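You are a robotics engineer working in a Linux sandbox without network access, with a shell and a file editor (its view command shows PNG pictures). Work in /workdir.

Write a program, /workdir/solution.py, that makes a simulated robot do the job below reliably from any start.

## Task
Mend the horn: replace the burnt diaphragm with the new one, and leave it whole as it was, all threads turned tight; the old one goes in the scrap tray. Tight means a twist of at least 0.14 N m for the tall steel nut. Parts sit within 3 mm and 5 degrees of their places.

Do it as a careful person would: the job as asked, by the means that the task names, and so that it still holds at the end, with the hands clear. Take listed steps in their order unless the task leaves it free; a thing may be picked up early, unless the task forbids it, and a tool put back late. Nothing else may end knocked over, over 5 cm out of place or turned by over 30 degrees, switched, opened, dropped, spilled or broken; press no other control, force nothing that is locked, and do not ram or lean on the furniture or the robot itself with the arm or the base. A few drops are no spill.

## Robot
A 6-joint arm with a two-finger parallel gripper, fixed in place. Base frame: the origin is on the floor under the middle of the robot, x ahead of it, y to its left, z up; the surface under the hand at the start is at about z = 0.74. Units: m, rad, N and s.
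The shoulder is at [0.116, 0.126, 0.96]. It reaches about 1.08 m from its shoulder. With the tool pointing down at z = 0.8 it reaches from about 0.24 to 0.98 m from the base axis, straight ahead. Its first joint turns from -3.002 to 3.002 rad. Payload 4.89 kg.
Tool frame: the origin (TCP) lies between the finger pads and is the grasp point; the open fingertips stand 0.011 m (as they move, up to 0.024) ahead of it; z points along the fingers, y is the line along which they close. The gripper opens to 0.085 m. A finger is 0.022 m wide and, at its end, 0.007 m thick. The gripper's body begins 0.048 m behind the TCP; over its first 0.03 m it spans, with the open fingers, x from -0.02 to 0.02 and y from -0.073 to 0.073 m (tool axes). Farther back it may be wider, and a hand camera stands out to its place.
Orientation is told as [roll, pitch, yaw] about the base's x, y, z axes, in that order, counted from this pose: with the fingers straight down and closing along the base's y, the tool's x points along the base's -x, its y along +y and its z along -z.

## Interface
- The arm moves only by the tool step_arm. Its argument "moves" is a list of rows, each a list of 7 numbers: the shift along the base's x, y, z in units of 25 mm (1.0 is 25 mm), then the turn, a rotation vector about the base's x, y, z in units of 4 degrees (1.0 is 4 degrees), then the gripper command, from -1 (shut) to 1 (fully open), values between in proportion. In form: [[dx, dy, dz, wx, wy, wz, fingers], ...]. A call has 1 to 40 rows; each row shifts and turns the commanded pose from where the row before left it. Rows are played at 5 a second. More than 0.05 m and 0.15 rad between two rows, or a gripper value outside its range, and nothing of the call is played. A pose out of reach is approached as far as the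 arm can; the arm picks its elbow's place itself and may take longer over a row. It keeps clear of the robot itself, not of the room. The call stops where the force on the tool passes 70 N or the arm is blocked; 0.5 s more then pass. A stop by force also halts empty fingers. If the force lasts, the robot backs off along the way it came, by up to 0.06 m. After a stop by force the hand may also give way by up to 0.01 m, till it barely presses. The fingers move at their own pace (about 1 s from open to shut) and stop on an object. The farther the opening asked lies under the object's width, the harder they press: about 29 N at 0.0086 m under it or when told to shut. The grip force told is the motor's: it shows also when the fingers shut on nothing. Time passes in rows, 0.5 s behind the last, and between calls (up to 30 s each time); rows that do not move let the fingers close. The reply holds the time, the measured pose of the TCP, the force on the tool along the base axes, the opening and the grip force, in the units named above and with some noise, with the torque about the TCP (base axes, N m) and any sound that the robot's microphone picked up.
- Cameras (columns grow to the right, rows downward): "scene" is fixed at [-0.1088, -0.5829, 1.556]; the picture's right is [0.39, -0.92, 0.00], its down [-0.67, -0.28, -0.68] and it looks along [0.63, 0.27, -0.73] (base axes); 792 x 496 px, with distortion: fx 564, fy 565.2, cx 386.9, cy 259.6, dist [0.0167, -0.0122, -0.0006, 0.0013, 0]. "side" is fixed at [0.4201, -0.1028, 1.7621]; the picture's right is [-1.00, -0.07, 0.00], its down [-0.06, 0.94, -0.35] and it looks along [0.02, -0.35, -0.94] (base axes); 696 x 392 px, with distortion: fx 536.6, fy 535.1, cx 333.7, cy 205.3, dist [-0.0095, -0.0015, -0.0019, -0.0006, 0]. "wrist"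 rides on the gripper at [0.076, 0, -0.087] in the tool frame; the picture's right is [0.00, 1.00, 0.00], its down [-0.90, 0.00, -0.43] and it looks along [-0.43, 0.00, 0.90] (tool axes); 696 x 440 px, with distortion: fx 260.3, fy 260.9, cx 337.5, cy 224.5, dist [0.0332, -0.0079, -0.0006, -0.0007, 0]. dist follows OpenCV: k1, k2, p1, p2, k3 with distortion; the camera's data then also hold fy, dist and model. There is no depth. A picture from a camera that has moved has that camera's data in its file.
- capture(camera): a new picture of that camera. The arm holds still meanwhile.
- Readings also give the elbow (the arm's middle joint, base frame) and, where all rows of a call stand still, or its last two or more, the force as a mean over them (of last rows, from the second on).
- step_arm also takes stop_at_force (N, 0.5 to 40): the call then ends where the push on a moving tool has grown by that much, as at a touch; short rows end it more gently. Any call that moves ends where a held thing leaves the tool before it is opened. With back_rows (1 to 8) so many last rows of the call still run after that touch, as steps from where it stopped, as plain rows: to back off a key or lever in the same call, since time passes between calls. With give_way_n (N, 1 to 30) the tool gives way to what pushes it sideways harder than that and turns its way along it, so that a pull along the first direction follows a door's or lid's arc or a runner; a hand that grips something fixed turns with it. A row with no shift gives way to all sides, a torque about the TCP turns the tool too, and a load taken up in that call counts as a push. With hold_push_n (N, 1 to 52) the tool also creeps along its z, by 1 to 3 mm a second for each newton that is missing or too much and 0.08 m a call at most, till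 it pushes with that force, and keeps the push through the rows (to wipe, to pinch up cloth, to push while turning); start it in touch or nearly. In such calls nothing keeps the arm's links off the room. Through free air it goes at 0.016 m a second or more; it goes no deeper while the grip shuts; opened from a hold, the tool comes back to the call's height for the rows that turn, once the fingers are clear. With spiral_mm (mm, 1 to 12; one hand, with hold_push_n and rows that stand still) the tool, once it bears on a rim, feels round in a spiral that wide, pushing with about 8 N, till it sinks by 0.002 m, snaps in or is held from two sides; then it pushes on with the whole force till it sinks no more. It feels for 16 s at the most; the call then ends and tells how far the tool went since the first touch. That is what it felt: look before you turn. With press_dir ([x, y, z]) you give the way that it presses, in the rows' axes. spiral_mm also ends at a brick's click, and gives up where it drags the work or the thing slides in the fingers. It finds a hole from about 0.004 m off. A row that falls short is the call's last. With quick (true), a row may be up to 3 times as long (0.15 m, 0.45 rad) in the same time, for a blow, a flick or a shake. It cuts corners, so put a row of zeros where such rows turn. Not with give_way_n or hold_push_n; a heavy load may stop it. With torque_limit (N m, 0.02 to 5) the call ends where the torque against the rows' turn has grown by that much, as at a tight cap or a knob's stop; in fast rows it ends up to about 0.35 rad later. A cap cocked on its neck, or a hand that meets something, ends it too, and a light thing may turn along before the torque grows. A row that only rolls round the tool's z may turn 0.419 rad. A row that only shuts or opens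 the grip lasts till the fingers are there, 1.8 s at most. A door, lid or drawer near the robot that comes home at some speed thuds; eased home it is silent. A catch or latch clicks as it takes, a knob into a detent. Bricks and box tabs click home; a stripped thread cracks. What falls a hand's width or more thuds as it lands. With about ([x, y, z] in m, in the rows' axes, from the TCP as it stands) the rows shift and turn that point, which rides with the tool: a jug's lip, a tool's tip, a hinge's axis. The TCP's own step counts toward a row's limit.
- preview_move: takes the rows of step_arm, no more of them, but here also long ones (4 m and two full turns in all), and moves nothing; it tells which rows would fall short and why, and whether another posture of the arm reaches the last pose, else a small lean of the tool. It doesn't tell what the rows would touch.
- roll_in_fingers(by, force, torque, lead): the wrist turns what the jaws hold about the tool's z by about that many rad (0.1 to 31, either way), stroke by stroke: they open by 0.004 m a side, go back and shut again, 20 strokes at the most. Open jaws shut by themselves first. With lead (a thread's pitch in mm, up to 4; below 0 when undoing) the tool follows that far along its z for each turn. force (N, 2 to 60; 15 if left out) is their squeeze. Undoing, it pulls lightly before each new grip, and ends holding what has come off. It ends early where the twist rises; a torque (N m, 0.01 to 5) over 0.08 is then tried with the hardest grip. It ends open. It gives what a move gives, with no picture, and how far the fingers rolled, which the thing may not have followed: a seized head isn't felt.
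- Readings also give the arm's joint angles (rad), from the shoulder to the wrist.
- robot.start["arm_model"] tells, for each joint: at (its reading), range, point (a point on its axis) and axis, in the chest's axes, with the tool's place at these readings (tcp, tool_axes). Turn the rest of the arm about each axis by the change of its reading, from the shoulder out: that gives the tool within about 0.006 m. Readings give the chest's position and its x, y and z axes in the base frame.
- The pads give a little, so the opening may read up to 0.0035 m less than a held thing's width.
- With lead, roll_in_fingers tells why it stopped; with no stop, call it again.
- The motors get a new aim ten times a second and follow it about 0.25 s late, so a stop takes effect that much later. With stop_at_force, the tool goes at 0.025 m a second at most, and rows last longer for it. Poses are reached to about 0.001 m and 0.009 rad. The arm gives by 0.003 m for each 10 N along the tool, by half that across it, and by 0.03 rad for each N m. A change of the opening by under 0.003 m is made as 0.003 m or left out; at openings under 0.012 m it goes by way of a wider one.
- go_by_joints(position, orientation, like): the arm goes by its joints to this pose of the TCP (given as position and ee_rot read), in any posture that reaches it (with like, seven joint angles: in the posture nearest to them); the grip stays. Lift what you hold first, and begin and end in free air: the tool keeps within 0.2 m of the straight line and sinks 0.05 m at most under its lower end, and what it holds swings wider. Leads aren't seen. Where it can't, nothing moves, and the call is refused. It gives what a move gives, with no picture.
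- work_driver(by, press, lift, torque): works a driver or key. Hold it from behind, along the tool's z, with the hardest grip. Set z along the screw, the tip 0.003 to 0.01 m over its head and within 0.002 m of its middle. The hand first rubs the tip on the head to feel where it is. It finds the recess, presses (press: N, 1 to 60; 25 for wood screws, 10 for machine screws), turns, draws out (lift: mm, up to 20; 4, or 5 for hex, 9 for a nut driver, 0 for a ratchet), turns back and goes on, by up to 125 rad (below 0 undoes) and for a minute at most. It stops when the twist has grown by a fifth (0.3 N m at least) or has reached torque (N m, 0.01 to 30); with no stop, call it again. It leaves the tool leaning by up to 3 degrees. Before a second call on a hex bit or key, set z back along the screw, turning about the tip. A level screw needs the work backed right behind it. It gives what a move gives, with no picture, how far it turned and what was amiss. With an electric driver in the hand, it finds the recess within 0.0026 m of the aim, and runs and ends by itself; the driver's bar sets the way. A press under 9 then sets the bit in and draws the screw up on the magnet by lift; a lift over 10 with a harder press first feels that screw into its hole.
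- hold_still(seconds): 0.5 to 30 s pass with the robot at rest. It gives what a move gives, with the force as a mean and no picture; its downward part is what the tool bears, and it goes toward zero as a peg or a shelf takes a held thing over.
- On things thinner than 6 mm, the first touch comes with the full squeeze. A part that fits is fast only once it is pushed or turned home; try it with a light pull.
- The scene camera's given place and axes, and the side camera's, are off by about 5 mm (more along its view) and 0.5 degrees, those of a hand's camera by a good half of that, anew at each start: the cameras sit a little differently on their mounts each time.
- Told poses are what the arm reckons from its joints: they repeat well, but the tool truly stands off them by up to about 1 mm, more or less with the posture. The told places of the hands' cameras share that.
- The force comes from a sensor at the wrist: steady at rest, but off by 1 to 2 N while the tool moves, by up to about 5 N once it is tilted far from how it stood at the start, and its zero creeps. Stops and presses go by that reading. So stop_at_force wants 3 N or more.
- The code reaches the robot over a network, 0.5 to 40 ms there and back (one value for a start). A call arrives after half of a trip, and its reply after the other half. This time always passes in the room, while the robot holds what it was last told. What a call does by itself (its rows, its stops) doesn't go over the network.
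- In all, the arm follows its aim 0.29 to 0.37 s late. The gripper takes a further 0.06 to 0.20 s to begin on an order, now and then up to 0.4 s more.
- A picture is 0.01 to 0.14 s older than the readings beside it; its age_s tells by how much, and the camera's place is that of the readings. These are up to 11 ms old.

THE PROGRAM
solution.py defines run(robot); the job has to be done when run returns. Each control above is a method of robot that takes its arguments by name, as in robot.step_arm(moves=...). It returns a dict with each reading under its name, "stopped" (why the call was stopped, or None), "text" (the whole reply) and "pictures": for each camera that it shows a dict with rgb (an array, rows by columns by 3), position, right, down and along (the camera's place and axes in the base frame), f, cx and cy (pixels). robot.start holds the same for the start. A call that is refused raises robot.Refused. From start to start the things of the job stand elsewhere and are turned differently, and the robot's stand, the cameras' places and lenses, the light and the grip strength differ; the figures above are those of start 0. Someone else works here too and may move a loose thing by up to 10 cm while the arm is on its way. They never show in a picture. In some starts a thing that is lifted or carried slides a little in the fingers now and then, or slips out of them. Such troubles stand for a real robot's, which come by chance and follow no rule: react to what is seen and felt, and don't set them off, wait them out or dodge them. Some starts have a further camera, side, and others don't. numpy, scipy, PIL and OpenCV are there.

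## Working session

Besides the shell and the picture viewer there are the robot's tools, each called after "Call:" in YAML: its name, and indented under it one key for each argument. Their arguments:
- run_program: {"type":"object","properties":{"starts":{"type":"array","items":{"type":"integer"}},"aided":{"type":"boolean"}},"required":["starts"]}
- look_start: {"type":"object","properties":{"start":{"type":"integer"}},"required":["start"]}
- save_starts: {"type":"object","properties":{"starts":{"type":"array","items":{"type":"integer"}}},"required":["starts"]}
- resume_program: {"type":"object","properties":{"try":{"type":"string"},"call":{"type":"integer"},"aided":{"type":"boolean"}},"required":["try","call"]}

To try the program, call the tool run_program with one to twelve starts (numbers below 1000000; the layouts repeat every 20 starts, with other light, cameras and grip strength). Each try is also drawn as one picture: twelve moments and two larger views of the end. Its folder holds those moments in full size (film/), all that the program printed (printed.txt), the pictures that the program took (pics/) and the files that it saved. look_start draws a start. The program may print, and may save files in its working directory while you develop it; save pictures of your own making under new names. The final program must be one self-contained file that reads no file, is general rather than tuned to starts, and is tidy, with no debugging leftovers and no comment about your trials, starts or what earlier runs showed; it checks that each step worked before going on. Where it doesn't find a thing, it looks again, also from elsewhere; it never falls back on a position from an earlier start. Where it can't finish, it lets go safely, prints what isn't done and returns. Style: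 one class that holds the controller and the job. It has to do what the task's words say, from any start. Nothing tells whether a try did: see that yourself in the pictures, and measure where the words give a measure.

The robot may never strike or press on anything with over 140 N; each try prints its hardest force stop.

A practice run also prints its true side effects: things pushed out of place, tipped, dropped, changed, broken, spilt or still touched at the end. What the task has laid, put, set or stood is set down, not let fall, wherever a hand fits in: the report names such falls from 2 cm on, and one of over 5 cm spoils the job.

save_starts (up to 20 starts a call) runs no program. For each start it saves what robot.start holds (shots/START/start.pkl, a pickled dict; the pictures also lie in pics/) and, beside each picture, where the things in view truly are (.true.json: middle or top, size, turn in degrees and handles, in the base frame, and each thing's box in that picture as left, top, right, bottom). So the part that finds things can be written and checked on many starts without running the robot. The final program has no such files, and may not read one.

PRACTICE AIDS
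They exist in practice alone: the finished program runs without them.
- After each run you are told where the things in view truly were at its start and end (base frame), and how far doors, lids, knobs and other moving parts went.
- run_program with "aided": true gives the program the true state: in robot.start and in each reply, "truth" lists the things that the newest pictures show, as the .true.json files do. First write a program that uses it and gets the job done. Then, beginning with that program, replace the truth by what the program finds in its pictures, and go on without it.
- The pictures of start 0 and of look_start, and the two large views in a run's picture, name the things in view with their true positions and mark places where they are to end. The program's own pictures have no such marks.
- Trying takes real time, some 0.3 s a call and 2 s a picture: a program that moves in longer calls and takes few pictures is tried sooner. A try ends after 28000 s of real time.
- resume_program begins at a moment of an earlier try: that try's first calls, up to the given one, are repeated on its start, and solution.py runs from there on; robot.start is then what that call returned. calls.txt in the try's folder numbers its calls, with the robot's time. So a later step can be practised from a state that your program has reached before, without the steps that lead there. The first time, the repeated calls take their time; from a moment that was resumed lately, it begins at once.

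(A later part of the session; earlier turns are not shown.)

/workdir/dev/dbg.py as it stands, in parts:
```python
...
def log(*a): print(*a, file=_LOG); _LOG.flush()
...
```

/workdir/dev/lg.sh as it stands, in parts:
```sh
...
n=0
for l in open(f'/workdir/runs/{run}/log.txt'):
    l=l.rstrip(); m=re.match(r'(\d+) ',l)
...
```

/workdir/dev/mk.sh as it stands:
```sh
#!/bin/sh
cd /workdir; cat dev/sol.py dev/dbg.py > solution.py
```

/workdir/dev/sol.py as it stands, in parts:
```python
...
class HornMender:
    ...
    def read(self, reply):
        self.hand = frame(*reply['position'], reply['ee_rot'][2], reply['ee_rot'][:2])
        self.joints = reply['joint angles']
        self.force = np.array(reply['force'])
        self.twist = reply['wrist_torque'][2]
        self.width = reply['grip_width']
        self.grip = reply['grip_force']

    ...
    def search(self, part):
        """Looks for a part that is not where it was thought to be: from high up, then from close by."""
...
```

```bash
cd /workdir; grep -E "CAPTURE|=====|TROUBLE" runs/018_start13/log.txt | awk '($1>=420 && $1<=600) || /=====|TROUBLE/' | tail -32 | sed -E 's/(greenton|scrapray|blackt?nut|bluelay|rubberpad|burntagm|newagm)[^;]*;? ?//g' | cut -c1-260; sed -n 1,3p runs/020_start13/calls.txt; wc -l runs/020_start13/calls.txt
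```

```text
===== put_on ['the new diaphragm']
===== put_on ['the damping ring']
===== put_on ['the cover']
420 696.1 CAPTURE inspect<inspect<feel_in<put_on newdia [0.584, 0.26, 0.851] y-90.0 t0; bluecov [0.582, 0.261, 0.882] y-87.0 t0; tallnut [0.424, 0.201, 0.756] y-135.0 t0; tallnut [0.414, 0.255, 0.756] y-127.0 t0; tallnut [0.434, 0.145, 0.756] y-142.0 t0; burnt
426 702.8 CAPTURE inspect<inspect<feel_in<put_on newdia [0.584, 0.26, 0.851] y-90.0 t0; bluecov [0.581, 0.26, 0.883] y-90.0 t0; tallnut [0.424, 0.201, 0.756] y-135.0 t0; tallnut [0.414, 0.255, 0.756] y-127.0 t0; tallnut [0.434, 0.145, 0.756] y-142.0 t0; burntd
433 710.6 CAPTURE inspect<inspect<feel_in<put_on newdia [0.584, 0.26, 0.851] y-90.0 t0; bluecov [0.582, 0.259, 0.883] y-90.0 t0; tallnut [0.424, 0.201, 0.756] y-135.0 t0; tallnut [0.414, 0.255, 0.756] y-127.0 t0; tallnut [0.434, 0.145, 0.756] y-142.0 t0; burnt
440 718.6 CAPTURE inspect<inspect<feel_in<put_on newdia [0.584, 0.26, 0.851] y-90.0 t0; bluecov [0.582, 0.259, 0.883] y-90.0 t0; tallnut [0.424, 0.201, 0.756] y-135.0 t0; tallnut [0.414, 0.255, 0.756] y-127.0 t0; tallnut [0.434, 0.145, 0.756] y-142.0 t0; burnt
449 739.5 CAPTURE put_on<logged newdia [0.584, 0.26, 0.851] y-89.0 t0; bluecov [0.584, 0.259, 0.864] y-90.0 t0; tallnut [0.424, 0.201, 0.756] y-135.0 t0; tallnut [0.414, 0.255, 0.756] y-127.0 t0; tallnut [0.434, 0.145, 0.756] y-142.0 t0; burntdia [0.555, -0.06
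===== screw_on ['nut 1']
454 750.6 CAPTURE approach<pick<screw_on<logged newdia [0.584, 0.26, 0.851] y-89.0 t0; bluecov [0.584, 0.259, 0.864] y-90.0 t0; tallnut [0.424, 0.201, 0.756] y-135.0 t0; tallnut [0.414, 0.255, 0.756] y-127.0 t0; tallnut [0.434, 0.145, 0.756] y-142.0 t0; burntd
460 758.7 CAPTURE inspect<inspect<take_up<pick newdia [0.584, 0.26, 0.851] y-89.0 t0; bluecov [0.584, 0.259, 0.864] y-90.0 t0; tallnut [0.423, 0.201, 0.777] y-136.0 t0; tallnut [0.414, 0.255, 0.756] y-127.0 t0; tallnut [0.434, 0.145, 0.756] y-142.0 t0; burntdi
463 763.3 CAPTURE check_horn<bring_to_seat<start_thread<screw_on newdia [0.584, 0.26, 0.851] y-89.0 t0; bluecov [0.584, 0.259, 0.864] y-90.0 t0; tallnut [0.623, 0.261, 0.926] y-146.0 t0; tallnut [0.414, 0.255, 0.756] y-127.0 t0; tallnut [0.434, 0.145, 0.756] y
466 766.7 CAPTURE inspect<inspect<bring_to_seat<start_thread newdia [0.584, 0.26, 0.851] y-89.0 t0; bluecov [0.584, 0.259, 0.864] y-90.0 t0; tallnut [0.625, 0.26, 0.89] y-146.0 t0; tallnut [0.414, 0.255, 0.756] y-127.0 t0; tallnut [0.434, 0.145, 0.756] y-142.0
===== screw_on ['nut 2']
519 881.6 CAPTURE approach<pick<screw_on<logged newdia [0.584, 0.26, 0.851] y-89.0 t0; bluecov [0.584, 0.259, 0.864] y-90.0 t0; tallnut [0.626, 0.26, 0.866] y8.0 t0; tallnut [0.414, 0.255, 0.756] y-127.0 t0; tallnut [0.434, 0.145, 0.756] y-142.0 t0; hornbod [0
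525 889.7 CAPTURE inspect<inspect<take_up<pick newdia [0.584, 0.26, 0.851] y-89.0 t0; bluecov [0.584, 0.259, 0.864] y-90.0 t0; tallnut [0.626, 0.26, 0.866] y8.0 t0; tallnut [0.414, 0.256, 0.777] y-128.0 t1; tallnut [0.434, 0.145, 0.756] y-142.0 t0; hornbod [0.
528 894.3 CAPTURE check_horn<bring_to_seat<start_thread<screw_on newdia [0.584, 0.26, 0.851] y-89.0 t0; bluecov [0.584, 0.259, 0.864] y-90.0 t0; tallnut [0.626, 0.26, 0.866] y8.0 t0; tallnut [0.624, 0.26, 0.927] y-146.0 t0; tallnut [0.434, 0.145, 0.756] y-142.
531 898.1 CAPTURE inspect<inspect<bring_to_seat<start_thread newdia [0.584, 0.26, 0.851] y-89.0 t0; bluecov [0.584, 0.259, 0.864] y-90.0 t0; tallnut [0.626, 0.26, 0.866] y8.0 t0; tallnut [0.563, 0.296, 0.89] y-146.0 t1; tallnut [0.434, 0.145, 0.756] y-142.0 t0
===== screw_on ['nut 3']
587 1012.4 CAPTURE approach<pick<screw_on<logged newdia [0.584, 0.26, 0.851] y-89.0 t0; bluecov [0.584, 0.26, 0.864] y-90.0 t0; tallnut [0.626, 0.26, 0.866] y8.0 t0; tallnut [0.563, 0.297, 0.866] y18.0 t0; tallnut [0.474, 0.108, 0.749] y104.0 t90; burntdia [0.
591 1018.2 CAPTURE two_views<search<approach<pick newdia [0.584, 0.26, 0.851] y-89.0 t0; bluecov [0.584, 0.26, 0.864] y-90.0 t0; tallnut [0.626, 0.26, 0.866] y8.0 t0; tallnut [0.563, 0.297, 0.866] y18.0 t0; tallnut [0.474, 0.108, 0.749] y104.0 t90; burntdia [0
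593 1019.7 CAPTURE two_views<search<approach<pick newdia [0.584, 0.26, 0.851] y-89.0 t0; bluecov [0.584, 0.26, 0.864] y-90.0 t0; tallnut [0.626, 0.26, 0.866] y8.0 t0; tallnut [0.563, 0.297, 0.866] y18.0 t0; tallnut [0.474, 0.108, 0.749] y104.0 t90; burntdia [0
595 1025.0 CAPTURE two_views<search<approach<pick newdia [0.584, 0.26, 0.851] y-89.0 t0; bluecov [0.584, 0.26, 0.864] y-90.0 t0; tallnut [0.626, 0.26, 0.866] y8.0 t0; tallnut [0.563, 0.297, 0.866] y18.0 t0; tallnut [0.474, 0.108, 0.749] y104.0 t90; burntdia [0
597 1026.7 CAPTURE two_views<search<approach<pick newdia [0.584, 0.26, 0.851] y-89.0 t0; bluecov [0.584, 0.26, 0.864] y-90.0 t0; tallnut [0.626, 0.26, 0.866] y8.0 t0; tallnut [0.563, 0.297, 0.866] y18.0 t0; tallnut [0.474, 0.108, 0.749] y104.0 t90; burntdia [0
599 1032.6 CAPTURE two_views<search<approach<pick newdia [0.584, 0.26, 0.851] y-89.0 t0; bluecov [0.584, 0.26, 0.864] y-90.0 t0; tallnut [0.626, 0.26, 0.866] y8.0 t0; tallnut [0.563, 0.297, 0.866] y18.0 t0; tallnut [0.474, 0.108, 0.749] y104.0 t90; burntdia [0
TROUBLE RuntimeError('nut 3 is nowhere to be seen')
TROUBLE RuntimeError('nut 3 is nowhere to be seen')
TROUBLE RuntimeError('nut 3 is nowhere to be seen')
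TROUBLE RuntimeError('nut 3 could not be made out from close by')
TROUBLE RuntimeError('nut 3 is nowhere to be seen')
TROUBLE RuntimeError('nut 3 is nowhere to be seen')
===== <lambda> []
1 0.9 s step_arm
2 2.9 s step_arm
3 2.9 s capture
2684 runs/020_start13/calls.txt
```

```bash
cd /workdir && sh dev/mk.sh && python -c "import ast;ast.parse(open('solution.py').read())" && cp dev/sol.py dev/sol_v3.py
```

```text
(no output)
```

Call:
run_program:
  starts: [4,8,13]
  aided: true

```text
start 4: the program ran to its end; ended at 1190 s after 663 calls; force stops 0; side effects: none; picture: runs/021_start4/film.png
truly, at the start (base frame, m): new diaphragm middle [0.599, 0.154, 0.773], turned -44.0 degrees; blue rear cover middle [0.584, 0.31, 0.864], turned -90.0 degrees; tall steel nut middle [0.626, 0.31, 0.866], turned -90.0 degrees; tall steel nut middle [0.563, 0.346, 0.866], turned -90.0 degrees; tall steel nut middle [0.563, 0.274, 0.866], turned -90.0 degrees; scrap tray top [0.533, -0.005, 0.744], turned -79.0 degrees; horn body middle [0.584, 0.31, 0.799], turned -90.0 degrees
truly, at the end (base frame, m): new diaphragm middle [0.583, 0.311, 0.851], turned -89.0 degrees; blue rear cover middle [0.583, 0.311, 0.864], turned -90.0 degrees; tall steel nut middle [0.626, 0.311, 0.866], turned -39.0 degrees; tall steel nut middle [0.563, 0.347, 0.866], turned -78.0 degrees; tall steel nut middle [0.562, 0.274, 0.866], turned -40.0 degrees; burnt diaphragm middle [0.534, -0.005, 0.753], turned -106.0 degrees; scrap tray top [0.533, -0.005, 0.744], turned -79.0 degrees; horn body middle [0.584, 0.311, 0.799], turned -90.0 degrees; green spares carton middle [0.599, 0.154, 0.752], turned -69.0 degrees; scrap tray middle [0.533, -0.005, 0.751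], turned -79.0 degrees; horn tweeter leaflet middle [0.884, 0.061, 0.873], turned -83.0 degrees
The horn is mended.

start 8: the program ran to its end; ended at 1186 s after 661 calls; force stops 0; side effects: none; picture: runs/021_start8/film.png
truly, at the start (base frame, m): new diaphragm middle [0.561, 0.001, 0.773], turned -50.0 degrees; blue rear cover middle [0.584, 0.21, 0.864], turned -90.0 degrees; tall steel nut middle [0.626, 0.21, 0.866], turned -90.0 degrees; tall steel nut middle [0.563, 0.246, 0.866], turned -90.0 degrees; tall steel nut middle [0.563, 0.174, 0.866], turned -90.0 degrees; scrap tray top [0.68, -0.074, 0.744], turned -91.0 degrees; horn body middle [0.584, 0.21, 0.799], turned -90.0 degrees; green spares carton middle [0.561, 0.001, 0.752], turned -75.0 degrees
truly, at the end (base frame, m): new diaphragm middle [0.584, 0.211, 0.851], turned -90.0 degrees; blue rear cover middle [0.584, 0.212, 0.864], turned -90.0 degrees; tall steel nut middle [0.626, 0.211, 0.866], turned 44.0 degrees; tall steel nut middle [0.563, 0.248, 0.866], turned -44.0 degrees; tall steel nut middle [0.563, 0.175, 0.866], turned -177.0 degrees; burnt diaphragm middle [0.68, -0.075, 0.753], turned -110.0 degrees; scrap tray top [0.68, -0.074, 0.744], turned -91.0 degrees; horn body middle [0.584, 0.211, 0.799], turned -90.0 degrees; green spares carton middle [0.561, 0.001, 0.752], turned -75.0 degrees; scrap tray middle [0.68, -0.074, 0.751], turned -91.0 degrees
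Trying again: nut 3 has left the fingers
The horn is mended.

start 13: the program ran to its end; ended at 1510 s after 831 calls; force stops 0; side effects: none; picture: runs/021_start13/film.png
truly, at the start (base frame, m): new diaphragm middle [0.582, 0.112, 0.773], turned -71.0 degrees; blue rear cover middle [0.584, 0.26, 0.864], turned -90.0 degrees; tall steel nut middle [0.626, 0.26, 0.866], turned -90.0 degrees; tall steel nut middle [0.563, 0.296, 0.866], turned -90.0 degrees; tall steel nut middle [0.563, 0.224, 0.866], turned -90.0 degrees; scrap tray top [0.554, -0.061, 0.744], turned -103.0 degrees; horn body middle [0.584, 0.26, 0.799], turned -90.0 degrees; green spares carton middle [0.582, 0.112, 0.752], turned -96.0 degrees
truly, at the end (base frame, m): new diaphragm middle [0.602, 0.259, 0.851], turned -89.0 degrees; blue rear cover middle [0.602, 0.259, 0.864], turned -88.0 degrees; tall steel nut middle [0.643, 0.26, 0.866], turned -153.0 degrees; tall steel nut middle [0.58, 0.295, 0.866], turned 15.0 degrees; tall steel nut middle [0.581, 0.222, 0.866], turned 4.0 degrees; burnt diaphragm middle [0.555, -0.061, 0.753], turned -112.0 degrees; scrap tray top [0.554, -0.061, 0.744], turned -103.0 degrees; horn body middle [0.601, 0.259, 0.799], turned -89.0 degrees; green spares carton middle [0.582, 0.112, 0.752], turned -96.0 degrees; scrap tray middle [0.554, -0.061, 0.751], turned -103.0 degrees; horn tweeter leaflet middle [0.888, 0.012, 0.873], turned -97.0 degrees
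Trying again: nut 1 has left the fingers
Trying again: the fingers did not close on nut 1
The horn is mended.
```

```bash
cd /workdir; cat > dev/ev.sh <<'E'
#!/bin/sh
# ev.sh RUN : the notable events of a run
python - "$@" <<'PY'
import sys,re
for run in sys.argv[1:]:
    print('#####',run); n=0
    for l in open(f'/workdir/runs/{run}/log.txt'):
        l=l.rstrip(); m=re.match(r'(\d+) ',l)
        if m: n=int(m[1])
        if l.startswith('====='): step=l[6:]; shown=False; continue
        bad=l.startswith('TROUBLE') or 'ASKEW' in l or ('ANY' in l and 'search' not in step) or (' BAD ' in l and 'FIT' in l and 'inspect' not in l) or 'Traceback' in l or ('!!' in l and not re.search('changed by as much|torque against',l))
        if bad:
            if not shown: print('==',step); shown=True
            l=re.sub(r' p \[.*!!',' !!',l); l=re.sub(r' d \[.*\] tilt',' tilt',l) if 'FIT' in l else l
            print(n,re.sub(' +',' ',l)[:170])
PY
E
sh dev/ev.sh 021_start4 021_start8 021_start13
```

```text
##### 021_start4
== put_on ['the cover']
373 373 675.1 feel_in<put_on<logged 3 !! ['the tool went since the first touch: [-0.0005, 0.0002, -0.0038]']
== screw_on ['nut 1']
427 427 799.4 spin<draw_tight<screw_on<logged 20 !! ['stopped in row 17: the torque grew by the amount asked; the commanded pose is now the measured one']
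== screw_on ['nut 2']
507 507 950.1 spin<draw_tight<screw_on<logged 19 !! ['stopped in row 18: the torque grew by the amount asked; the commanded pose is now the measured one']
== screw_on ['nut 3']
580 580 1093.0 spin<draw_tight<screw_on<logged 20 !! ['stopped in row 18: the torque grew by the amount asked; the commanded pose is now the measured one']
##### 021_start8
== survey []
13  FIT horn body fit_horn<survey<logged BAD shape 0.44 col 0.86 seen 0.70 tilt 0.0 ERR [-0.8 -3.82 -2.71] yaw 0.2 tilt 0
== take_off ['nut 3']
219 219 401.3 move<take_up<unscrew<take_off 5 !! ['stopped in row 5: the held thing left the tool; the commanded pose is now the measured one']
219 TROUBLE RuntimeError('nut 3 has left the fingers')
231  ANY nut 3 spot [428. 150. 780.] GOOD shape 0.73 col 1.00 seen 0.61 at [421.99 150.61 760.34] tilt 11 true ([0.424, 0.15, 0.756], 0)
231  ANY nut 3 spot [419. 204. 780.] GOOD shape 0.71 col 1.00 seen 0.64 at [411.84 207.14 760.28] tilt 11 true ([0.414, 0.206, 0.756], 0)
231  ANY nut 3 spot [563. 171. 876.] GOOD shape 0.80 col 1.00 seen 0.65 at [563.4 173.22 874.91] tilt 6 true ([0.563, 0.174, 0.871], 0)
242  ANY nut 3 spot [566. 170. 876.] GOOD shape 0.78 col 1.00 seen 0.76 at [563.6 174.4 875.29] tilt 1 true ([0.563, 0.174, 0.871], 0)
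== put_on ['the cover']
413 413 721.2 feel_in<put_on<logged 3 !! ['the tool went since the first touch: [-0.0004, 0.0001, -0.0016]', 'stopped in row 3: it sank and bears again, or is held from two s
== screw_on ['nut 1']
467 467 844.6 spin<draw_tight<screw_on<logged 20 !! ['stopped in row 15: the torque grew by the amount asked; the commanded pose is now the measured one']
== screw_on ['nut 2']
536 536 979.3 spin<draw_tight<screw_on<logged 20 !! ['stopped in row 17: the torque grew by the amount asked; the commanded pose is now the measured one']
== screw_on ['nut 3']
600 600 1111.3 spin<draw_tight<screw_on<logged 20 !! ['stopped in row 15: the torque grew by the amount asked; the commanded pose is now the measured one']
##### 021_start13
== survey []
13  FIT horn body fit_horn<survey<logged BAD shape 0.41 col 0.90 seen 0.70 tilt 0.0 ERR [ 2.08 -3.61 0.23] yaw 0.1 tilt 0
== take_off ['nut 1']
101 101 170.6 move<rise<travel<park 4 !! ['stopped in row 4: the held thing left the tool; the commanded pose is now the measured one']
101 TROUBLE RuntimeError('nut 1 has left the fingers')
113  ANY nut 1 spot [691. 405. 748.] BAD shape 0.39 col 1.00 seen 0.60 at [686.27 406.28 746.63] tilt 21 true ([0.696, 0.403, 0.749], 90)
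113  ANY nut 1 spot [682. 393. 780.] BAD shape 0.35 col 0.85 seen 1.04 at [683.78 395.16 776. ] tilt 150 true ([0.696, 0.403, 0.749], 90)
113  ANY nut 1 spot [781. 270. 764.] BAD shape 0.40 col 1.00 seen 1.17 at [783.61 265.07 763.42] tilt 81 true ([0.696, 0.403, 0.749], 90)
113  ANY nut 1 spot [577. 99. 764.] BAD shape 0.43 col 1.00 seen 0.92 at [582. 99.91 759.42] tilt 136 true ([0.563, 0.224, 0.866], 0)
113  ANY nut 1 spot [574. 117. 780.] BAD shape 0.41 col 1.00 seen 0.79 at [576.1 112.81 774.6 ] tilt 157 true ([0.563, 0.224, 0.866], 0)
113  ANY nut 1 spot [709. 405. 748.] BAD shape 0.32 col 0.62 seen 0.98 at [702.57 400.81 744.33] tilt 138 true ([0.696, 0.403, 0.749], 90)
123  ANY nut 1 spot [573. 107. 780.] BAD shape 0.42 col 1.00 seen 0.81 at [576.2 109.91 776.52] tilt 160 true ([0.563, 0.224, 0.866], 0)
123  ANY nut 1 spot [774. 101. 748.] GOOD shape 0.46 col 1.00 seen 1.22 at [772.44 102.13 754.02] tilt 105 true ([0.563, 0.224, 0.866], 0)
123  ANY nut 1 spot [591. 107. 780.] BAD shape 0.42 col 1.00 seen 0.19 at [585.73 111.72 769.66] tilt 17 true ([0.563, 0.224, 0.866], 0)
123  ANY nut 1 spot [ 753. -109. 772.] BAD shape 0.35 col 1.00 seen 0.94 at [ 760.14 -115.64 766.43] tilt 102 true ([0.563, 0.224, 0.866], 0)
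123  ANY nut 1 spot [759. -55. 756.] BAD shape 0.34 col 1.00 seen 1.24 at [762.71 -56.51 746.48] tilt 106 true ([0.563, 0.224, 0.866], 0)
123  ANY nut 1 spot [765. 89. 772.] BAD shape 0.45 col 1.00 seen 1.19 at [770.96 90.67 751.73] tilt 112 true ([0.563, 0.224, 0.866], 0)
145  ANY nut 1 spot [689. 402. 756.] GOOD shape 0.54 col 1.00 seen 0.74 at [690.91 404.86 751.37] tilt 92 true ([0.696, 0.403, 0.749], 90)
145  ANY nut 1 spot [512. 192. 748.] BAD shape 0.42 col 1.00 seen 1.18 at [513.28 184.49 744.35] tilt 87 true ([0.563, 0.224, 0.866], 0)
145  ANY nut 1 spot [671. 408. 780.] BAD shape 0.42 col 0.90 seen 0.74 at [682.95 406.31 763.98] tilt 92 true ([0.696, 0.403, 0.749], 90)
145  ANY nut 1 spot [509. 207. 772.] BAD shape 0.36 col 1.00 seen 1.24 at [507.2 196.24 751.42] tilt 48 true ([0.563, 0.224, 0.866], 0)
145  ANY nut 1 spot [707. 402. 748.] BAD shape 0.36 col 1.00 seen 0.57 at [701.21 404.87 746.08] tilt 66 true ([0.696, 0.403, 0.749], 90)
145  ANY nut 1 spot [548. 237. 884.] BAD shape 0.32 col 1.00 seen 0.46 at [551.09 233.13 885.62] tilt 6 true ([0.563, 0.224, 0.866], 0)
156  ANY nut 1 spot [688. 399. 748.] GOOD shape 0.67 col 1.00 seen 1.14 at [691.81 403.63 750.16] tilt 89 true ([0.696, 0.403, 0.749], 90)
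163 163 288.7 feel<approach<pick<take_off 8 !! ['the forearm leant on something, up to 79 N', 'hardest press of base, trunk or arm so far: 78 N', 'stops so far: 1', 'stopped 
164 164 290.0 fingers<close_on<pick<take_off 1 !! ['hardest press of base, trunk or arm so far: 78 N', 'stops so far: 1']
165 165 291.2 fingers<back_off<close_on<pick 1 !! ['hardest press of base, trunk or arm so far: 78 N', 'stops so far: 1']
166 166 293.1 move<back_off<close_on<pick 6 !! ['hardest press of base, trunk or arm so far: 78 N', 'stops so far: 1']
166 TROUBLE RuntimeError('the fingers did not close on nut 1')
167 167 294.9 fingers<search<approach<pick 1 !! ['hardest press of base, trunk or arm so far: 78 N', 'stops so far: 1']
168 168 298.0 move<rise<travel<views_over 12 !! ['hardest press of base, trunk or arm so far: 78 N', 'stops so far: 1']
169 169 300.4 move<travel<views_over<sightings 9 !! ['hardest press of base, trunk or arm so far: 78 N', 'stops so far: 1']
170 170 301.3 spin<views_around<views_over<sightings 1 !! ['hardest press of base, trunk or arm so far: 78 N', 'stops so far: 1']
171 171 302.4 views_around<views_over<sightings<sightings 2 !! ['hardest press of base, trunk or arm so far: 78 N', 'stops so far: 1']
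173 173 304.2 spin<views_around<views_over<sightings 6 !! ['hardest press of base, trunk or arm so far: 78 N', 'stops so far: 1']
174 174 305.3 views_around<views_over<sightings<sightings 2 !! ['hardest press of base, trunk or arm so far: 78 N', 'stops so far: 1']
176 176 308.2 spin<views_around<views_over<sightings 11 !! ['hardest press of base, trunk or arm so far: 78 N', 'stops so far: 1']
177 177 309.2 views_around<views_over<sightings<sightings 2 !! ['hardest press of base, trunk or arm so far: 78 N', 'stops so far: 1']
178  ANY nut 1 spot [687. 404. 756.] BAD shape 0.37 col 1.00 seen 1.26 at [691.86 408.81 748.91] tilt 93 true ([0.696, 0.403, 0.749], 90)
178  ANY nut 1 spot [705. 404. 748.] BAD shape 0.36 col 0.92 seen 0.92 at [701.45 407.53 743.36] tilt 157 true ([0.696, 0.403, 0.749], 90)
178  ANY nut 1 spot [807. 260. 764.] GOOD shape 0.45 col 1.00 seen 0.92 at [813.86 257.42 760.63] tilt 106 true ([0.696, 0.403, 0.749], 90)
178  ANY nut 1 spot [660. 338. 756.] BAD shape 0.43 col 1.00 seen 1.20 at [656.16 343.65 750.9 ] tilt 84 true ([0.696, 0.403, 0.749], 90)
178  ANY nut 1 spot [573. 302. 884.] BAD shape 0.44 col 1.00 seen 0.56 at [567.54 302.45 876.01] tilt 23 true ([0.563, 0.296, 0.866], 0)
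178  ANY nut 1 spot [660. 191. 748.] BAD shape 0.41 col 1.00 seen 1.25 at [661.83 188.72 741.97] tilt 60 true ([0.563, 0.224, 0.866], 0)
179 179 317.6 move<travel<views_over<sightings 19 !! ['hardest press of base, trunk or arm so far: 78 N', 'stops so far: 1']
180 180 323.6 feel<lower<travel<views_over 14 !! ['hardest press of base, trunk or arm so far: 78 N', 'stops so far: 1']
181 181 324.5 spin<views_around<views_over<sightings 1 !! ['hardest press of base, trunk or arm so far: 78 N', 'stops so far: 1']
182 182 325.5 views_around<views_over<sightings<sightings 2 !! ['hardest press of base, trunk or arm so far: 78 N', 'stops so far: 1']
184 184 327.4 spin<views_around<views_over<sightings 6 !! ['hardest press of base, trunk or arm so far: 78 N', 'stops so far: 1']
185 185 328.5 views_around<views_over<sightings<sightings 2 !! ['hardest press of base, trunk or arm so far: 78 N', 'stops so far: 1']
187 187 331.4 spin<views_around<views_over<sightings 11 !! ['hardest press of base, trunk or arm so far: 78 N', 'stops so far: 1']
188 188 332.4 views_around<views_over<sightings<sightings 2 !! ['hardest press of base, trunk or arm so far: 78 N', 'stops so far: 1']
190 190 335.6 move<rise<travel<views_over 12 !! ['hardest press of base, trunk or arm so far: 78 N', 'stops so far: 1']
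191 191 339.8 move<travel<views_over<sightings 18 !! ['hardest press of base, trunk or arm so far: 78 N', 'stops so far: 1']
192 192 340.7 spin<views_around<views_over<sightings 1 !! ['hardest press of base, trunk or arm so far: 78 N', 'stops so far: 1']
193 193 341.7 views_around<views_over<sightings<sightings 2 !! ['hardest press of base, trunk or arm so far: 78 N', 'stops so far: 1']
195 195 343.6 spin<views_around<views_over<sightings 6 !! ['hardest press of base, trunk or arm so far: 78 N', 'stops so far: 1']
196 196 344.6 views_around<views_over<sightings<sightings 2 !! ['hardest press of base, trunk or arm so far: 78 N', 'stops so far: 1']
198 198 347.6 spin<views_around<views_over<sightings 11 !! ['hardest press of base, trunk or arm so far: 78 N', 'stops so far: 1']
199 199 348.6 views_around<views_over<sightings<sightings 2 !! ['hardest press of base, trunk or arm so far: 78 N', 'stops so far: 1']
200  ANY nut 1 spot [690. 392. 772.] BAD shape 0.43 col 1.00 seen 1.01 at [691.02 399.79 751.3 ] tilt 82 true ([0.696, 0.403, 0.749], 90)
200  ANY nut 1 spot [681. 407. 748.] BAD shape 0.38 col 0.78 seen 1.01 at [688.11 409.16 743.05] tilt 72 true ([0.696, 0.403, 0.749], 90)
200  ANY nut 1 spot [591. 119. 772.] BAD shape 0.35 col 1.00 seen 1.00 at [593.04 120.87 767.37] tilt 126 true ([0.563, 0.224, 0.866], 0)
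200  ANY nut 1 spot [804. 59. 748.] BAD shape 0.41 col 1.00 seen 1.15 at [805.06 66.05 756.03] tilt 143 true ([0.563, 0.224, 0.866], 0)
200  ANY nut 1 spot [660. 185. 748.] BAD shape 0.43 col 1.00 seen 1.25 at [661.84 188.92 743.09] tilt 87 true ([0.563, 0.224, 0.866], 0)
200  ANY nut 1 spot [699. 407. 748.] BAD shape 0.43 col 1.00 seen 1.02 at [692.11 400.93 748.55] tilt 95 true ([0.696, 0.403, 0.749], 90)
201 201 356.1 move<travel<views_over<sightings 15 !! ['hardest press of base, trunk or arm so far: 78 N', 'stops so far: 1']
202 202 357.0 spin<views_around<views_over<sightings 1 !! ['hardest press of base, trunk or arm so far: 78 N', 'stops so far: 1']
203 203 358.0 views_around<views_over<sightings<sightings 2 !! ['hardest press of base, trunk or arm so far: 78 N', 'stops so far: 1']
205 205 360.0 spin<views_around<views_over<sightings 6 !! ['hardest press of base, trunk or arm so far: 78 N', 'stops so far: 1']
206 206 361.1 views_around<views_over<sightings<sightings 2 !! ['hardest press of base, trunk or arm so far: 78 N', 'stops so far: 1']
208 208 363.9 spin<views_around<views_over<sightings 11 !! ['hardest press of base, trunk or arm so far: 78 N', 'stops so far: 1']
209 209 365.0 views_around<views_over<sightings<sightings 2 !! ['hardest press of base, trunk or arm so far: 78 N', 'stops so far: 1']
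210  ANY nut 1 spot [689. 406. 756.] GOOD shape 0.52 col 0.89 seen 0.77 at [691.58 408.62 747.21] tilt 89 true ([0.696, 0.403, 0.749], 90)
210  ANY nut 1 spot [641. 352. 772.] GOOD shape 0.49 col 0.93 seen 0.93 at [652.73 343.23 751.09] tilt 68 true ([0.696, 0.403, 0.749], 90)
210  ANY nut 1 spot [515. 349. 772.] BAD shape 0.41 col 0.38 seen 1.11 at [508.86 334.99 750.29] tilt 115 true ([0.563, 0.296, 0.866], 0)
210  ANY nut 1 spot [512. 334. 748.] BAD shape 0.39 col 1.00 seen 1.25 at [512.81 337.81 744.66] tilt 80 true ([0.563, 0.296, 0.866], 0)
210  ANY nut 1 spot [524. 259. 804.] BAD shape 0.39 col 1.00 seen 0.42 at [521.09 249.83 796.31] tilt 164 true ([0.563, 0.224, 0.866], 0)
210  ANY nut 1 spot [641. 337. 748.] BAD shape 0.37 col 0.99 seen 0.93 at [649.97 337. 741.65] tilt 100 true ([0.696, 0.403, 0.749], 90)
211 211 373.2 move<travel<views_over<sightings 20 !! ['hardest press of base, trunk or arm so far: 78 N', 'stops so far: 1']
212 212 379.9 feel<lower<travel<views_over 15 !! ['hardest press of base, trunk or arm so far: 78 N', 'stops so far: 1']
213 213 380.7 spin<views_around<views_over<sightings 1 !! ['hardest press of base, trunk or arm so far: 78 N', 'stops so far: 1']
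214 214 381.8 views_around<views_over<sightings<sightings 2 !! ['hardest press of base, trunk or arm so far: 78 N', 'stops so far: 1']
216 216 383.6 spin<views_around<views_over<sightings 6 !! ['hardest press of base, trunk or arm so far: 78 N', 'stops so far: 1']
217 217 384.7 views_around<views_over<sightings<sightings 2 !! ['hardest press of base, trunk or arm so far: 78 N', 'stops so far: 1']
219 219 387.7 spin<views_around<views_over<sightings 11 !! ['hardest press of base, trunk or arm so far: 78 N', 'stops so far: 1']
220 220 388.7 views_around<views_over<sightings<sightings 2 !! ['hardest press of base, trunk or arm so far: 78 N', 'stops so far: 1']
221  ANY nut 1 spot [689. 403. 756.] BAD shape 0.45 col 0.76 seen 1.13 at [691.17 405.09 753.13] tilt 84 true ([0.696, 0.403, 0.749], 90)
222 222 393.0 move<rise<travel<views_over 8 !! ['hardest press of base, trunk or arm so far: 78 N', 'stops so far: 1']
223 223 397.2 move<travel<views_over<sightings 18 !! ['hardest press of base, trunk or arm so far: 78 N', 'stops so far: 1']
224 224 399.5 feel<lower<travel<views_over 4 !! ['hardest press of base, trunk or arm so far: 78 N', 'stops so far: 1']
225 225 400.3 spin<views_around<views_over<sightings 1 !! ['hardest press of base, trunk or arm so far: 78 N', 'stops so far: 1']
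226 226 401.4 views_around<views_over<sightings<sightings 2 !! ['hardest press of base, trunk or arm so far: 78 N', 'stops so far: 1']
228 228 403.2 spin<views_around<views_over<sightings 6 !! ['hardest press of base, trunk or arm so far: 78 N', 'stops so far: 1']
229 229 404.3 views_around<views_over<sightings<sightings 2 !! ['hardest press of base, trunk or arm so far: 78 N', 'stops so far: 1']
231 231 407.2 spin<views_around<views_over<sightings 11 !! ['hardest press of base, trunk or arm so far: 78 N', 'stops so far: 1']
232 232 408.2 views_around<views_over<sightings<sightings 2 !! ['hardest press of base, trunk or arm so far: 78 N', 'stops so far: 1']
234 234 410.6 move<rise<travel<views_over 8 !! ['hardest press of base, trunk or arm so far: 78 N', 'stops so far: 1']
< truncated lines 128-545 >
...base, trunk or arm so far: 78 N', 'stops so far: 1']
707 707 1303.3 fingers<takes_twist<draw_tight<screw_on 1 !! ['hardest press of base, trunk or arm so far: 78 N', 'stops so far: 1']
708 708 1305.2 move<rise<screw_on<logged 6 !! ['hardest press of base, trunk or arm so far: 78 N', 'stops so far: 1']
== screw_on ['nut 3']
709 709 1306.7 move<rise<travel<approach 4 !! ['hardest press of base, trunk or arm so far: 78 N', 'stops so far: 1']
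710 710 1309.0 move<travel<approach<pick 8 !! ['hardest press of base, trunk or arm so far: 78 N', 'stops so far: 1']
711 711 1315.2 feel<lower<travel<approach 14 !! ['hardest press of base, trunk or arm so far: 78 N', 'stops so far: 1']
712 712 1316.5 move<travel<approach<pick 3 !! ['hardest press of base, trunk or arm so far: 78 N', 'stops so far: 1']
713 713 1317.3 fingers<approach<pick<pick_square 1 !! ['hardest press of base, trunk or arm so far: 78 N', 'stops so far: 1']
715 715 1318.6 move<approach<pick<pick_square 3 !! ['hardest press of base, trunk or arm so far: 78 N', 'stops so far: 1']
716 716 1320.9 feel<approach<pick<pick_square 8 !! ['hardest press of base, trunk or arm so far: 78 N', 'stops so far: 1']
717 717 1322.1 fingers<close_on<pick<pick_square 1 !! ['hardest press of base, trunk or arm so far: 78 N', 'stops so far: 1']
718 718 1324.4 feel<take_up<pick<pick_square 8 !! ['hardest press of base, trunk or arm so far: 78 N', 'stops so far: 1']
719 719 1326.0 move<take_up<pick<pick_square 5 !! ['hardest press of base, trunk or arm so far: 78 N', 'stops so far: 1']
721 721 1328.4 move<rise<travel<bring_to_seat 8 !! ['hardest press of base, trunk or arm so far: 78 N', 'stops so far: 1']
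722 722 1330.9 move<travel<bring_to_seat<start_thread 9 !! ['hardest press of base, trunk or arm so far: 78 N', 'stops so far: 1']
724 724 1332.6 move<travel<bring_to_seat<start_thread 5 !! ['hardest press of base, trunk or arm so far: 78 N', 'stops so far: 1']
725 725 1334.7 feel<lower<travel<bring_to_seat 4 !! ['hardest press of base, trunk or arm so far: 78 N', 'stops so far: 1']
727 727 1340.3 move<settle<feel_in<start_thread 24 !! ['hardest press of base, trunk or arm so far: 78 N', 'stops so far: 1']
729 729 1343.3 move<start_thread<screw_on<logged 3 !! ['hardest press of base, trunk or arm so far: 78 N', 'stops so far: 1']
730 730 1347.8 spin<start_thread<screw_on<logged 19 !! ['hardest press of base, trunk or arm so far: 78 N', 'stops so far: 1']
731 731 1349.4 move<rise<on_thread<start_thread 5 !! ['hardest press of base, trunk or arm so far: 78 N', 'stops so far: 1']
732 732 1350.7 move<on_thread<start_thread<screw_on 3 !! ['hardest press of base, trunk or arm so far: 78 N', 'stops so far: 1']
733 733 1352.8 fingers<start_thread<screw_on<logged 1 !! ['hardest press of base, trunk or arm so far: 78 N', 'stops so far: 1']
734 734 1354.0 move<start_thread<screw_on<logged 3 !! ['hardest press of base, trunk or arm so far: 78 N', 'stops so far: 1']
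735 735 1354.9 fingers<regrip<draw_tight<screw_on 1 !! ['hardest press of base, trunk or arm so far: 78 N', 'stops so far: 1']
736 736 1358.3 spin<regrip<draw_tight<screw_on 14 !! ['hardest press of base, trunk or arm so far: 78 N', 'stops so far: 1']
737 737 1359.6 fingers<regrip<draw_tight<screw_on 1 !! ['hardest press of base, trunk or arm so far: 78 N', 'stops so far: 1']
738 738 1365.0 spin<draw_tight<screw_on<logged 20 !! ['hardest press of base, trunk or arm so far: 78 N', 'stops so far: 1']
739 739 1366.1 fingers<regrip<draw_tight<screw_on 1 !! ['hardest press of base, trunk or arm so far: 78 N', 'stops so far: 1']
740 740 1369.5 spin<regrip<draw_tight<screw_on 14 !! ['hardest press of base, trunk or arm so far: 78 N', 'stops so far: 1']
741 741 1371.0 fingers<regrip<draw_tight<screw_on 1 !! ['hardest press of base, trunk or arm so far: 78 N', 'stops so far: 1']
742 742 1376.2 spin<draw_tight<screw_on<logged 19 !! ['hardest press of base, trunk or arm so far: 78 N', 'stops so far: 1']
743 743 1377.5 fingers<regrip<draw_tight<screw_on 1 !! ['hardest press of base, trunk or arm so far: 78 N', 'stops so far: 1']
744 744 1380.9 spin<regrip<draw_tight<screw_on 14 !! ['hardest press of base, trunk or arm so far: 78 N', 'stops so far: 1']
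745 745 1382.4 fingers<regrip<draw_tight<screw_on 1 !! ['hardest press of base, trunk or arm so far: 78 N', 'stops so far: 1']
746 746 1389.2 spin<draw_tight<screw_on<logged 19 !! ['hardest press of base, trunk or arm so far: 78 N', 'stops so far: 1']
747 747 1390.7 fingers<regrip<draw_tight<screw_on 1 !! ['hardest press of base, trunk or arm so far: 78 N', 'stops so far: 1']
748 748 1394.2 spin<regrip<draw_tight<screw_on 14 !! ['hardest press of base, trunk or arm so far: 78 N', 'stops so far: 1']
749 749 1395.4 fingers<regrip<draw_tight<screw_on 1 !! ['hardest press of base, trunk or arm so far: 78 N', 'stops so far: 1']
750 750 1400.1 spin<draw_tight<screw_on<logged 20 !! ['hardest press of base, trunk or arm so far: 78 N', 'stops so far: 1']
751 751 1401.1 fingers<regrip<draw_tight<screw_on 1 !! ['hardest press of base, trunk or arm so far: 78 N', 'stops so far: 1']
752 752 1404.6 spin<regrip<draw_tight<screw_on 14 !! ['hardest press of base, trunk or arm so far: 78 N', 'stops so far: 1']
753 753 1405.8 fingers<regrip<draw_tight<screw_on 1 !! ['hardest press of base, trunk or arm so far: 78 N', 'stops so far: 1']
754 754 1410.9 spin<draw_tight<screw_on<logged 20 !! ['hardest press of base, trunk or arm so far: 78 N', 'stops so far: 1']
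755 755 1411.9 fingers<regrip<draw_tight<screw_on 1 !! ['hardest press of base, trunk or arm so far: 78 N', 'stops so far: 1']
756 756 1415.4 spin<regrip<draw_tight<screw_on 14 !! ['hardest press of base, trunk or arm so far: 78 N', 'stops so far: 1']
757 757 1416.6 fingers<regrip<draw_tight<screw_on 1 !! ['hardest press of base, trunk or arm so far: 78 N', 'stops so far: 1']
758 758 1421.5 spin<draw_tight<screw_on<logged 19 !! ['hardest press of base, trunk or arm so far: 78 N', 'stops so far: 1', 'stopped in row 13: the torque grew by the amount
759 759 1422.5 fingers<takes_twist<draw_tight<screw_on 1 !! ['hardest press of base, trunk or arm so far: 78 N', 'stops so far: 1']
760 760 1424.2 spin<takes_twist<draw_tight<screw_on 5 !! ['hardest press of base, trunk or arm so far: 78 N', 'stops so far: 1']
761 761 1425.0 takes_twist<draw_tight<screw_on<logged 1 !! ['hardest press of base, trunk or arm so far: 78 N', 'stops so far: 1']
762 762 1425.9 takes_twist<draw_tight<screw_on<logged 1 !! ['hardest press of base, trunk or arm so far: 78 N', 'stops so far: 1']
763 763 1426.7 takes_twist<draw_tight<screw_on<logged 1 !! ['hardest press of base, trunk or arm so far: 78 N', 'stops so far: 1']
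764 764 1428.2 fingers<takes_twist<draw_tight<screw_on 1 !! ['hardest press of base, trunk or arm so far: 78 N', 'stops so far: 1']
765 765 1429.2 spin<takes_twist<draw_tight<screw_on 2 !! ['hardest press of base, trunk or arm so far: 78 N', 'stops so far: 1']
766 766 1430.3 spin<takes_twist<draw_tight<screw_on 2 !! ['hardest press of base, trunk or arm so far: 78 N', 'stops so far: 1']
767 767 1431.3 spin<takes_twist<draw_tight<screw_on 2 !! ['hardest press of base, trunk or arm so far: 78 N', 'stops so far: 1']
768 768 1432.4 spin<takes_twist<draw_tight<screw_on 2 !! ['hardest press of base, trunk or arm so far: 78 N', 'stops so far: 1']
769 769 1433.4 spin<takes_twist<draw_tight<screw_on 2 !! ['hardest press of base, trunk or arm so far: 78 N', 'stops so far: 1']
770 770 1434.5 spin<takes_twist<draw_tight<screw_on 2 !! ['hardest press of base, trunk or arm so far: 78 N', 'stops so far: 1']
771 771 1435.5 spin<takes_twist<draw_tight<screw_on 2 !! ['hardest press of base, trunk or arm so far: 78 N', 'stops so far: 1']
772 772 1436.6 spin<takes_twist<draw_tight<screw_on 2 !! ['hardest press of base, trunk or arm so far: 78 N', 'stops so far: 1']
773 773 1437.6 spin<takes_twist<draw_tight<screw_on 2 !! ['hardest press of base, trunk or arm so far: 78 N', 'stops so far: 1']
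774 774 1438.7 spin<takes_twist<draw_tight<screw_on 2 !! ['hardest press of base, trunk or arm so far: 78 N', 'stops so far: 1']
775 775 1439.7 fingers<takes_twist<draw_tight<screw_on 1 !! ['hardest press of base, trunk or arm so far: 78 N', 'stops so far: 1']
776 776 1441.6 move<rise<screw_on<logged 6 !! ['hardest press of base, trunk or arm so far: 78 N', 'stops so far: 1']
== check_tight ['nut 1']
777 777 1443.0 move<rise<travel<approach 4 !! ['hardest press of base, trunk or arm so far: 78 N', 'stops so far: 1']
778 778 1444.7 move<travel<approach<check_tight 5 !! ['hardest press of base, trunk or arm so far: 78 N', 'stops so far: 1']
779 779 1446.5 feel<lower<travel<approach 3 !! ['hardest press of base, trunk or arm so far: 78 N', 'stops so far: 1']
780 780 1447.4 fingers<approach<check_tight<logged 1 !! ['hardest press of base, trunk or arm so far: 78 N', 'stops so far: 1']
782 782 1448.7 move<approach<check_tight<logged 3 !! ['hardest press of base, trunk or arm so far: 78 N', 'stops so far: 1']
783 783 1451.0 feel<approach<check_tight<logged 8 !! ['hardest press of base, trunk or arm so far: 78 N', 'stops so far: 1']
784 784 1451.8 fingers<takes_twist<check_tight<logged 1 !! ['hardest press of base, trunk or arm so far: 78 N', 'stops so far: 1']
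785 785 1453.2 spin<takes_twist<check_tight<logged 3 !! ['hardest press of base, trunk or arm so far: 78 N', 'stops so far: 1']
786 786 1454.0 takes_twist<check_tight<logged 1 !! ['hardest press of base, trunk or arm so far: 78 N', 'stops so far: 1']
787 787 1454.9 takes_twist<check_tight<logged 1 !! ['hardest press of base, trunk or arm so far: 78 N', 'stops so far: 1']
788 788 1455.7 takes_twist<check_tight<logged 1 !! ['hardest press of base, trunk or arm so far: 78 N', 'stops so far: 1']
789 789 1457.2 fingers<takes_twist<check_tight<logged 1 !! ['hardest press of base, trunk or arm so far: 78 N', 'stops so far: 1']
790 790 1458.2 spin<takes_twist<check_tight<logged 2 !! ['hardest press of base, trunk or arm so far: 78 N', 'stops so far: 1']
791 791 1459.3 spin<takes_twist<check_tight<logged 2 !! ['hardest press of base, trunk or arm so far: 78 N', 'stops so far: 1']
792 792 1460.3 spin<takes_twist<check_tight<logged 2 !! ['hardest press of base, trunk or arm so far: 78 N', 'stops so far: 1']
793 793 1461.4 spin<takes_twist<check_tight<logged 2 !! ['hardest press of base, trunk or arm so far: 78 N', 'stops so far: 1']
794 794 1462.4 spin<takes_twist<check_tight<logged 2 !! ['hardest press of base, trunk or arm so far: 78 N', 'stops so far: 1']
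795 795 1463.5 spin<takes_twist<check_tight<logged 2 !! ['hardest press of base, trunk or arm so far: 78 N', 'stops so far: 1']
796 796 1464.7 fingers<takes_twist<check_tight<logged 1 !! ['hardest press of base, trunk or arm so far: 78 N', 'stops so far: 1']
797 797 1466.6 move<rise<check_tight<logged 6 !! ['hardest press of base, trunk or arm so far: 78 N', 'stops so far: 1']
== check_tight ['nut 2']
798 798 1468.0 move<rise<travel<approach 4 !! ['hardest press of base, trunk or arm so far: 78 N', 'stops so far: 1']
799 799 1469.9 move<travel<approach<check_tight 6 !! ['hardest press of base, trunk or arm so far: 78 N', 'stops so far: 1']
800 800 1471.7 feel<lower<travel<approach 3 !! ['hardest press of base, trunk or arm so far: 78 N', 'stops so far: 1']
801 801 1472.6 fingers<approach<check_tight<logged 1 !! ['hardest press of base, trunk or arm so far: 78 N', 'stops so far: 1']
803 803 1473.9 move<approach<check_tight<logged 3 !! ['hardest press of base, trunk or arm so far: 78 N', 'stops so far: 1']
804 804 1476.1 feel<approach<check_tight<logged 8 !! ['hardest press of base, trunk or arm so far: 78 N', 'stops so far: 1']
805 805 1477.0 fingers<takes_twist<check_tight<logged 1 !! ['hardest press of base, trunk or arm so far: 78 N', 'stops so far: 1']
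806 806 1478.2 spin<takes_twist<check_tight<logged 3 !! ['hardest press of base, trunk or arm so far: 78 N', 'stops so far: 1']
807 807 1479.1 takes_twist<check_tight<logged 1 !! ['hardest press of base, trunk or arm so far: 78 N', 'stops so far: 1']
808 808 1480.0 takes_twist<check_tight<logged 1 !! ['hardest press of base, trunk or arm so far: 78 N', 'stops so far: 1']
809 809 1480.8 takes_twist<check_tight<logged 1 !! ['hardest press of base, trunk or arm so far: 78 N', 'stops so far: 1']
810 810 1482.0 fingers<takes_twist<check_tight<logged 1 !! ['hardest press of base, trunk or arm so far: 78 N', 'stops so far: 1']
811 811 1483.1 spin<takes_twist<check_tight<logged 2 !! ['hardest press of base, trunk or arm so far: 78 N', 'stops so far: 1']
812 812 1484.8 fingers<takes_twist<check_tight<logged 1 !! ['hardest press of base, trunk or arm so far: 78 N', 'stops so far: 1']
813 813 1486.6 move<rise<check_tight<logged 6 !! ['hardest press of base, trunk or arm so far: 78 N', 'stops so far: 1']
== check_tight ['nut 3']
814 814 1488.1 move<rise<travel<approach 4 !! ['hardest press of base, trunk or arm so far: 78 N', 'stops so far: 1']
815 815 1490.6 move<travel<approach<check_tight 9 !! ['hardest press of base, trunk or arm so far: 78 N', 'stops so far: 1']
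816 816 1492.4 feel<lower<travel<approach 3 !! ['hardest press of base, trunk or arm so far: 78 N', 'stops so far: 1']
817 817 1493.3 fingers<approach<check_tight<logged 1 !! ['hardest press of base, trunk or arm so far: 78 N', 'stops so far: 1']
819 819 1494.6 move<approach<check_tight<logged 3 !! ['hardest press of base, trunk or arm so far: 78 N', 'stops so far: 1']
820 820 1496.8 feel<approach<check_tight<logged 8 !! ['hardest press of base, trunk or arm so far: 78 N', 'stops so far: 1']
821 821 1497.7 fingers<takes_twist<check_tight<logged 1 !! ['hardest press of base, trunk or arm so far: 78 N', 'stops so far: 1']
822 822 1498.9 spin<takes_twist<check_tight<logged 3 !! ['hardest press of base, trunk or arm so far: 78 N', 'stops so far: 1']
823 823 1499.8 takes_twist<check_tight<logged 1 !! ['hardest press of base, trunk or arm so far: 78 N', 'stops so far: 1']
824 824 1500.6 takes_twist<check_tight<logged 1 !! ['hardest press of base, trunk or arm so far: 78 N', 'stops so far: 1']
825 825 1501.5 takes_twist<check_tight<logged 1 !! ['hardest press of base, trunk or arm so far: 78 N', 'stops so far: 1']
826 826 1502.7 fingers<takes_twist<check_tight<logged 1 !! ['hardest press of base, trunk or arm so far: 78 N', 'stops so far: 1']
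827 827 1503.8 spin<takes_twist<check_tight<logged 2 !! ['hardest press of base, trunk or arm so far: 78 N', 'stops so far: 1']
828 828 1504.8 spin<takes_twist<check_tight<logged 2 !! ['hardest press of base, trunk or arm so far: 78 N', 'stops so far: 1']
829 829 1505.9 fingers<takes_twist<check_tight<logged 1 !! ['hardest press of base, trunk or arm so far: 78 N', 'stops so far: 1']
830 830 1507.7 move<rise<check_tight<logged 6 !! ['hardest press of base, trunk or arm so far: 78 N', 'stops so far: 1']
== <lambda> []
831 831 1509.8 move<rise<<lambda><logged 7 !! ['hardest press of base, trunk or arm so far: 78 N', 'stops so far: 1']
```

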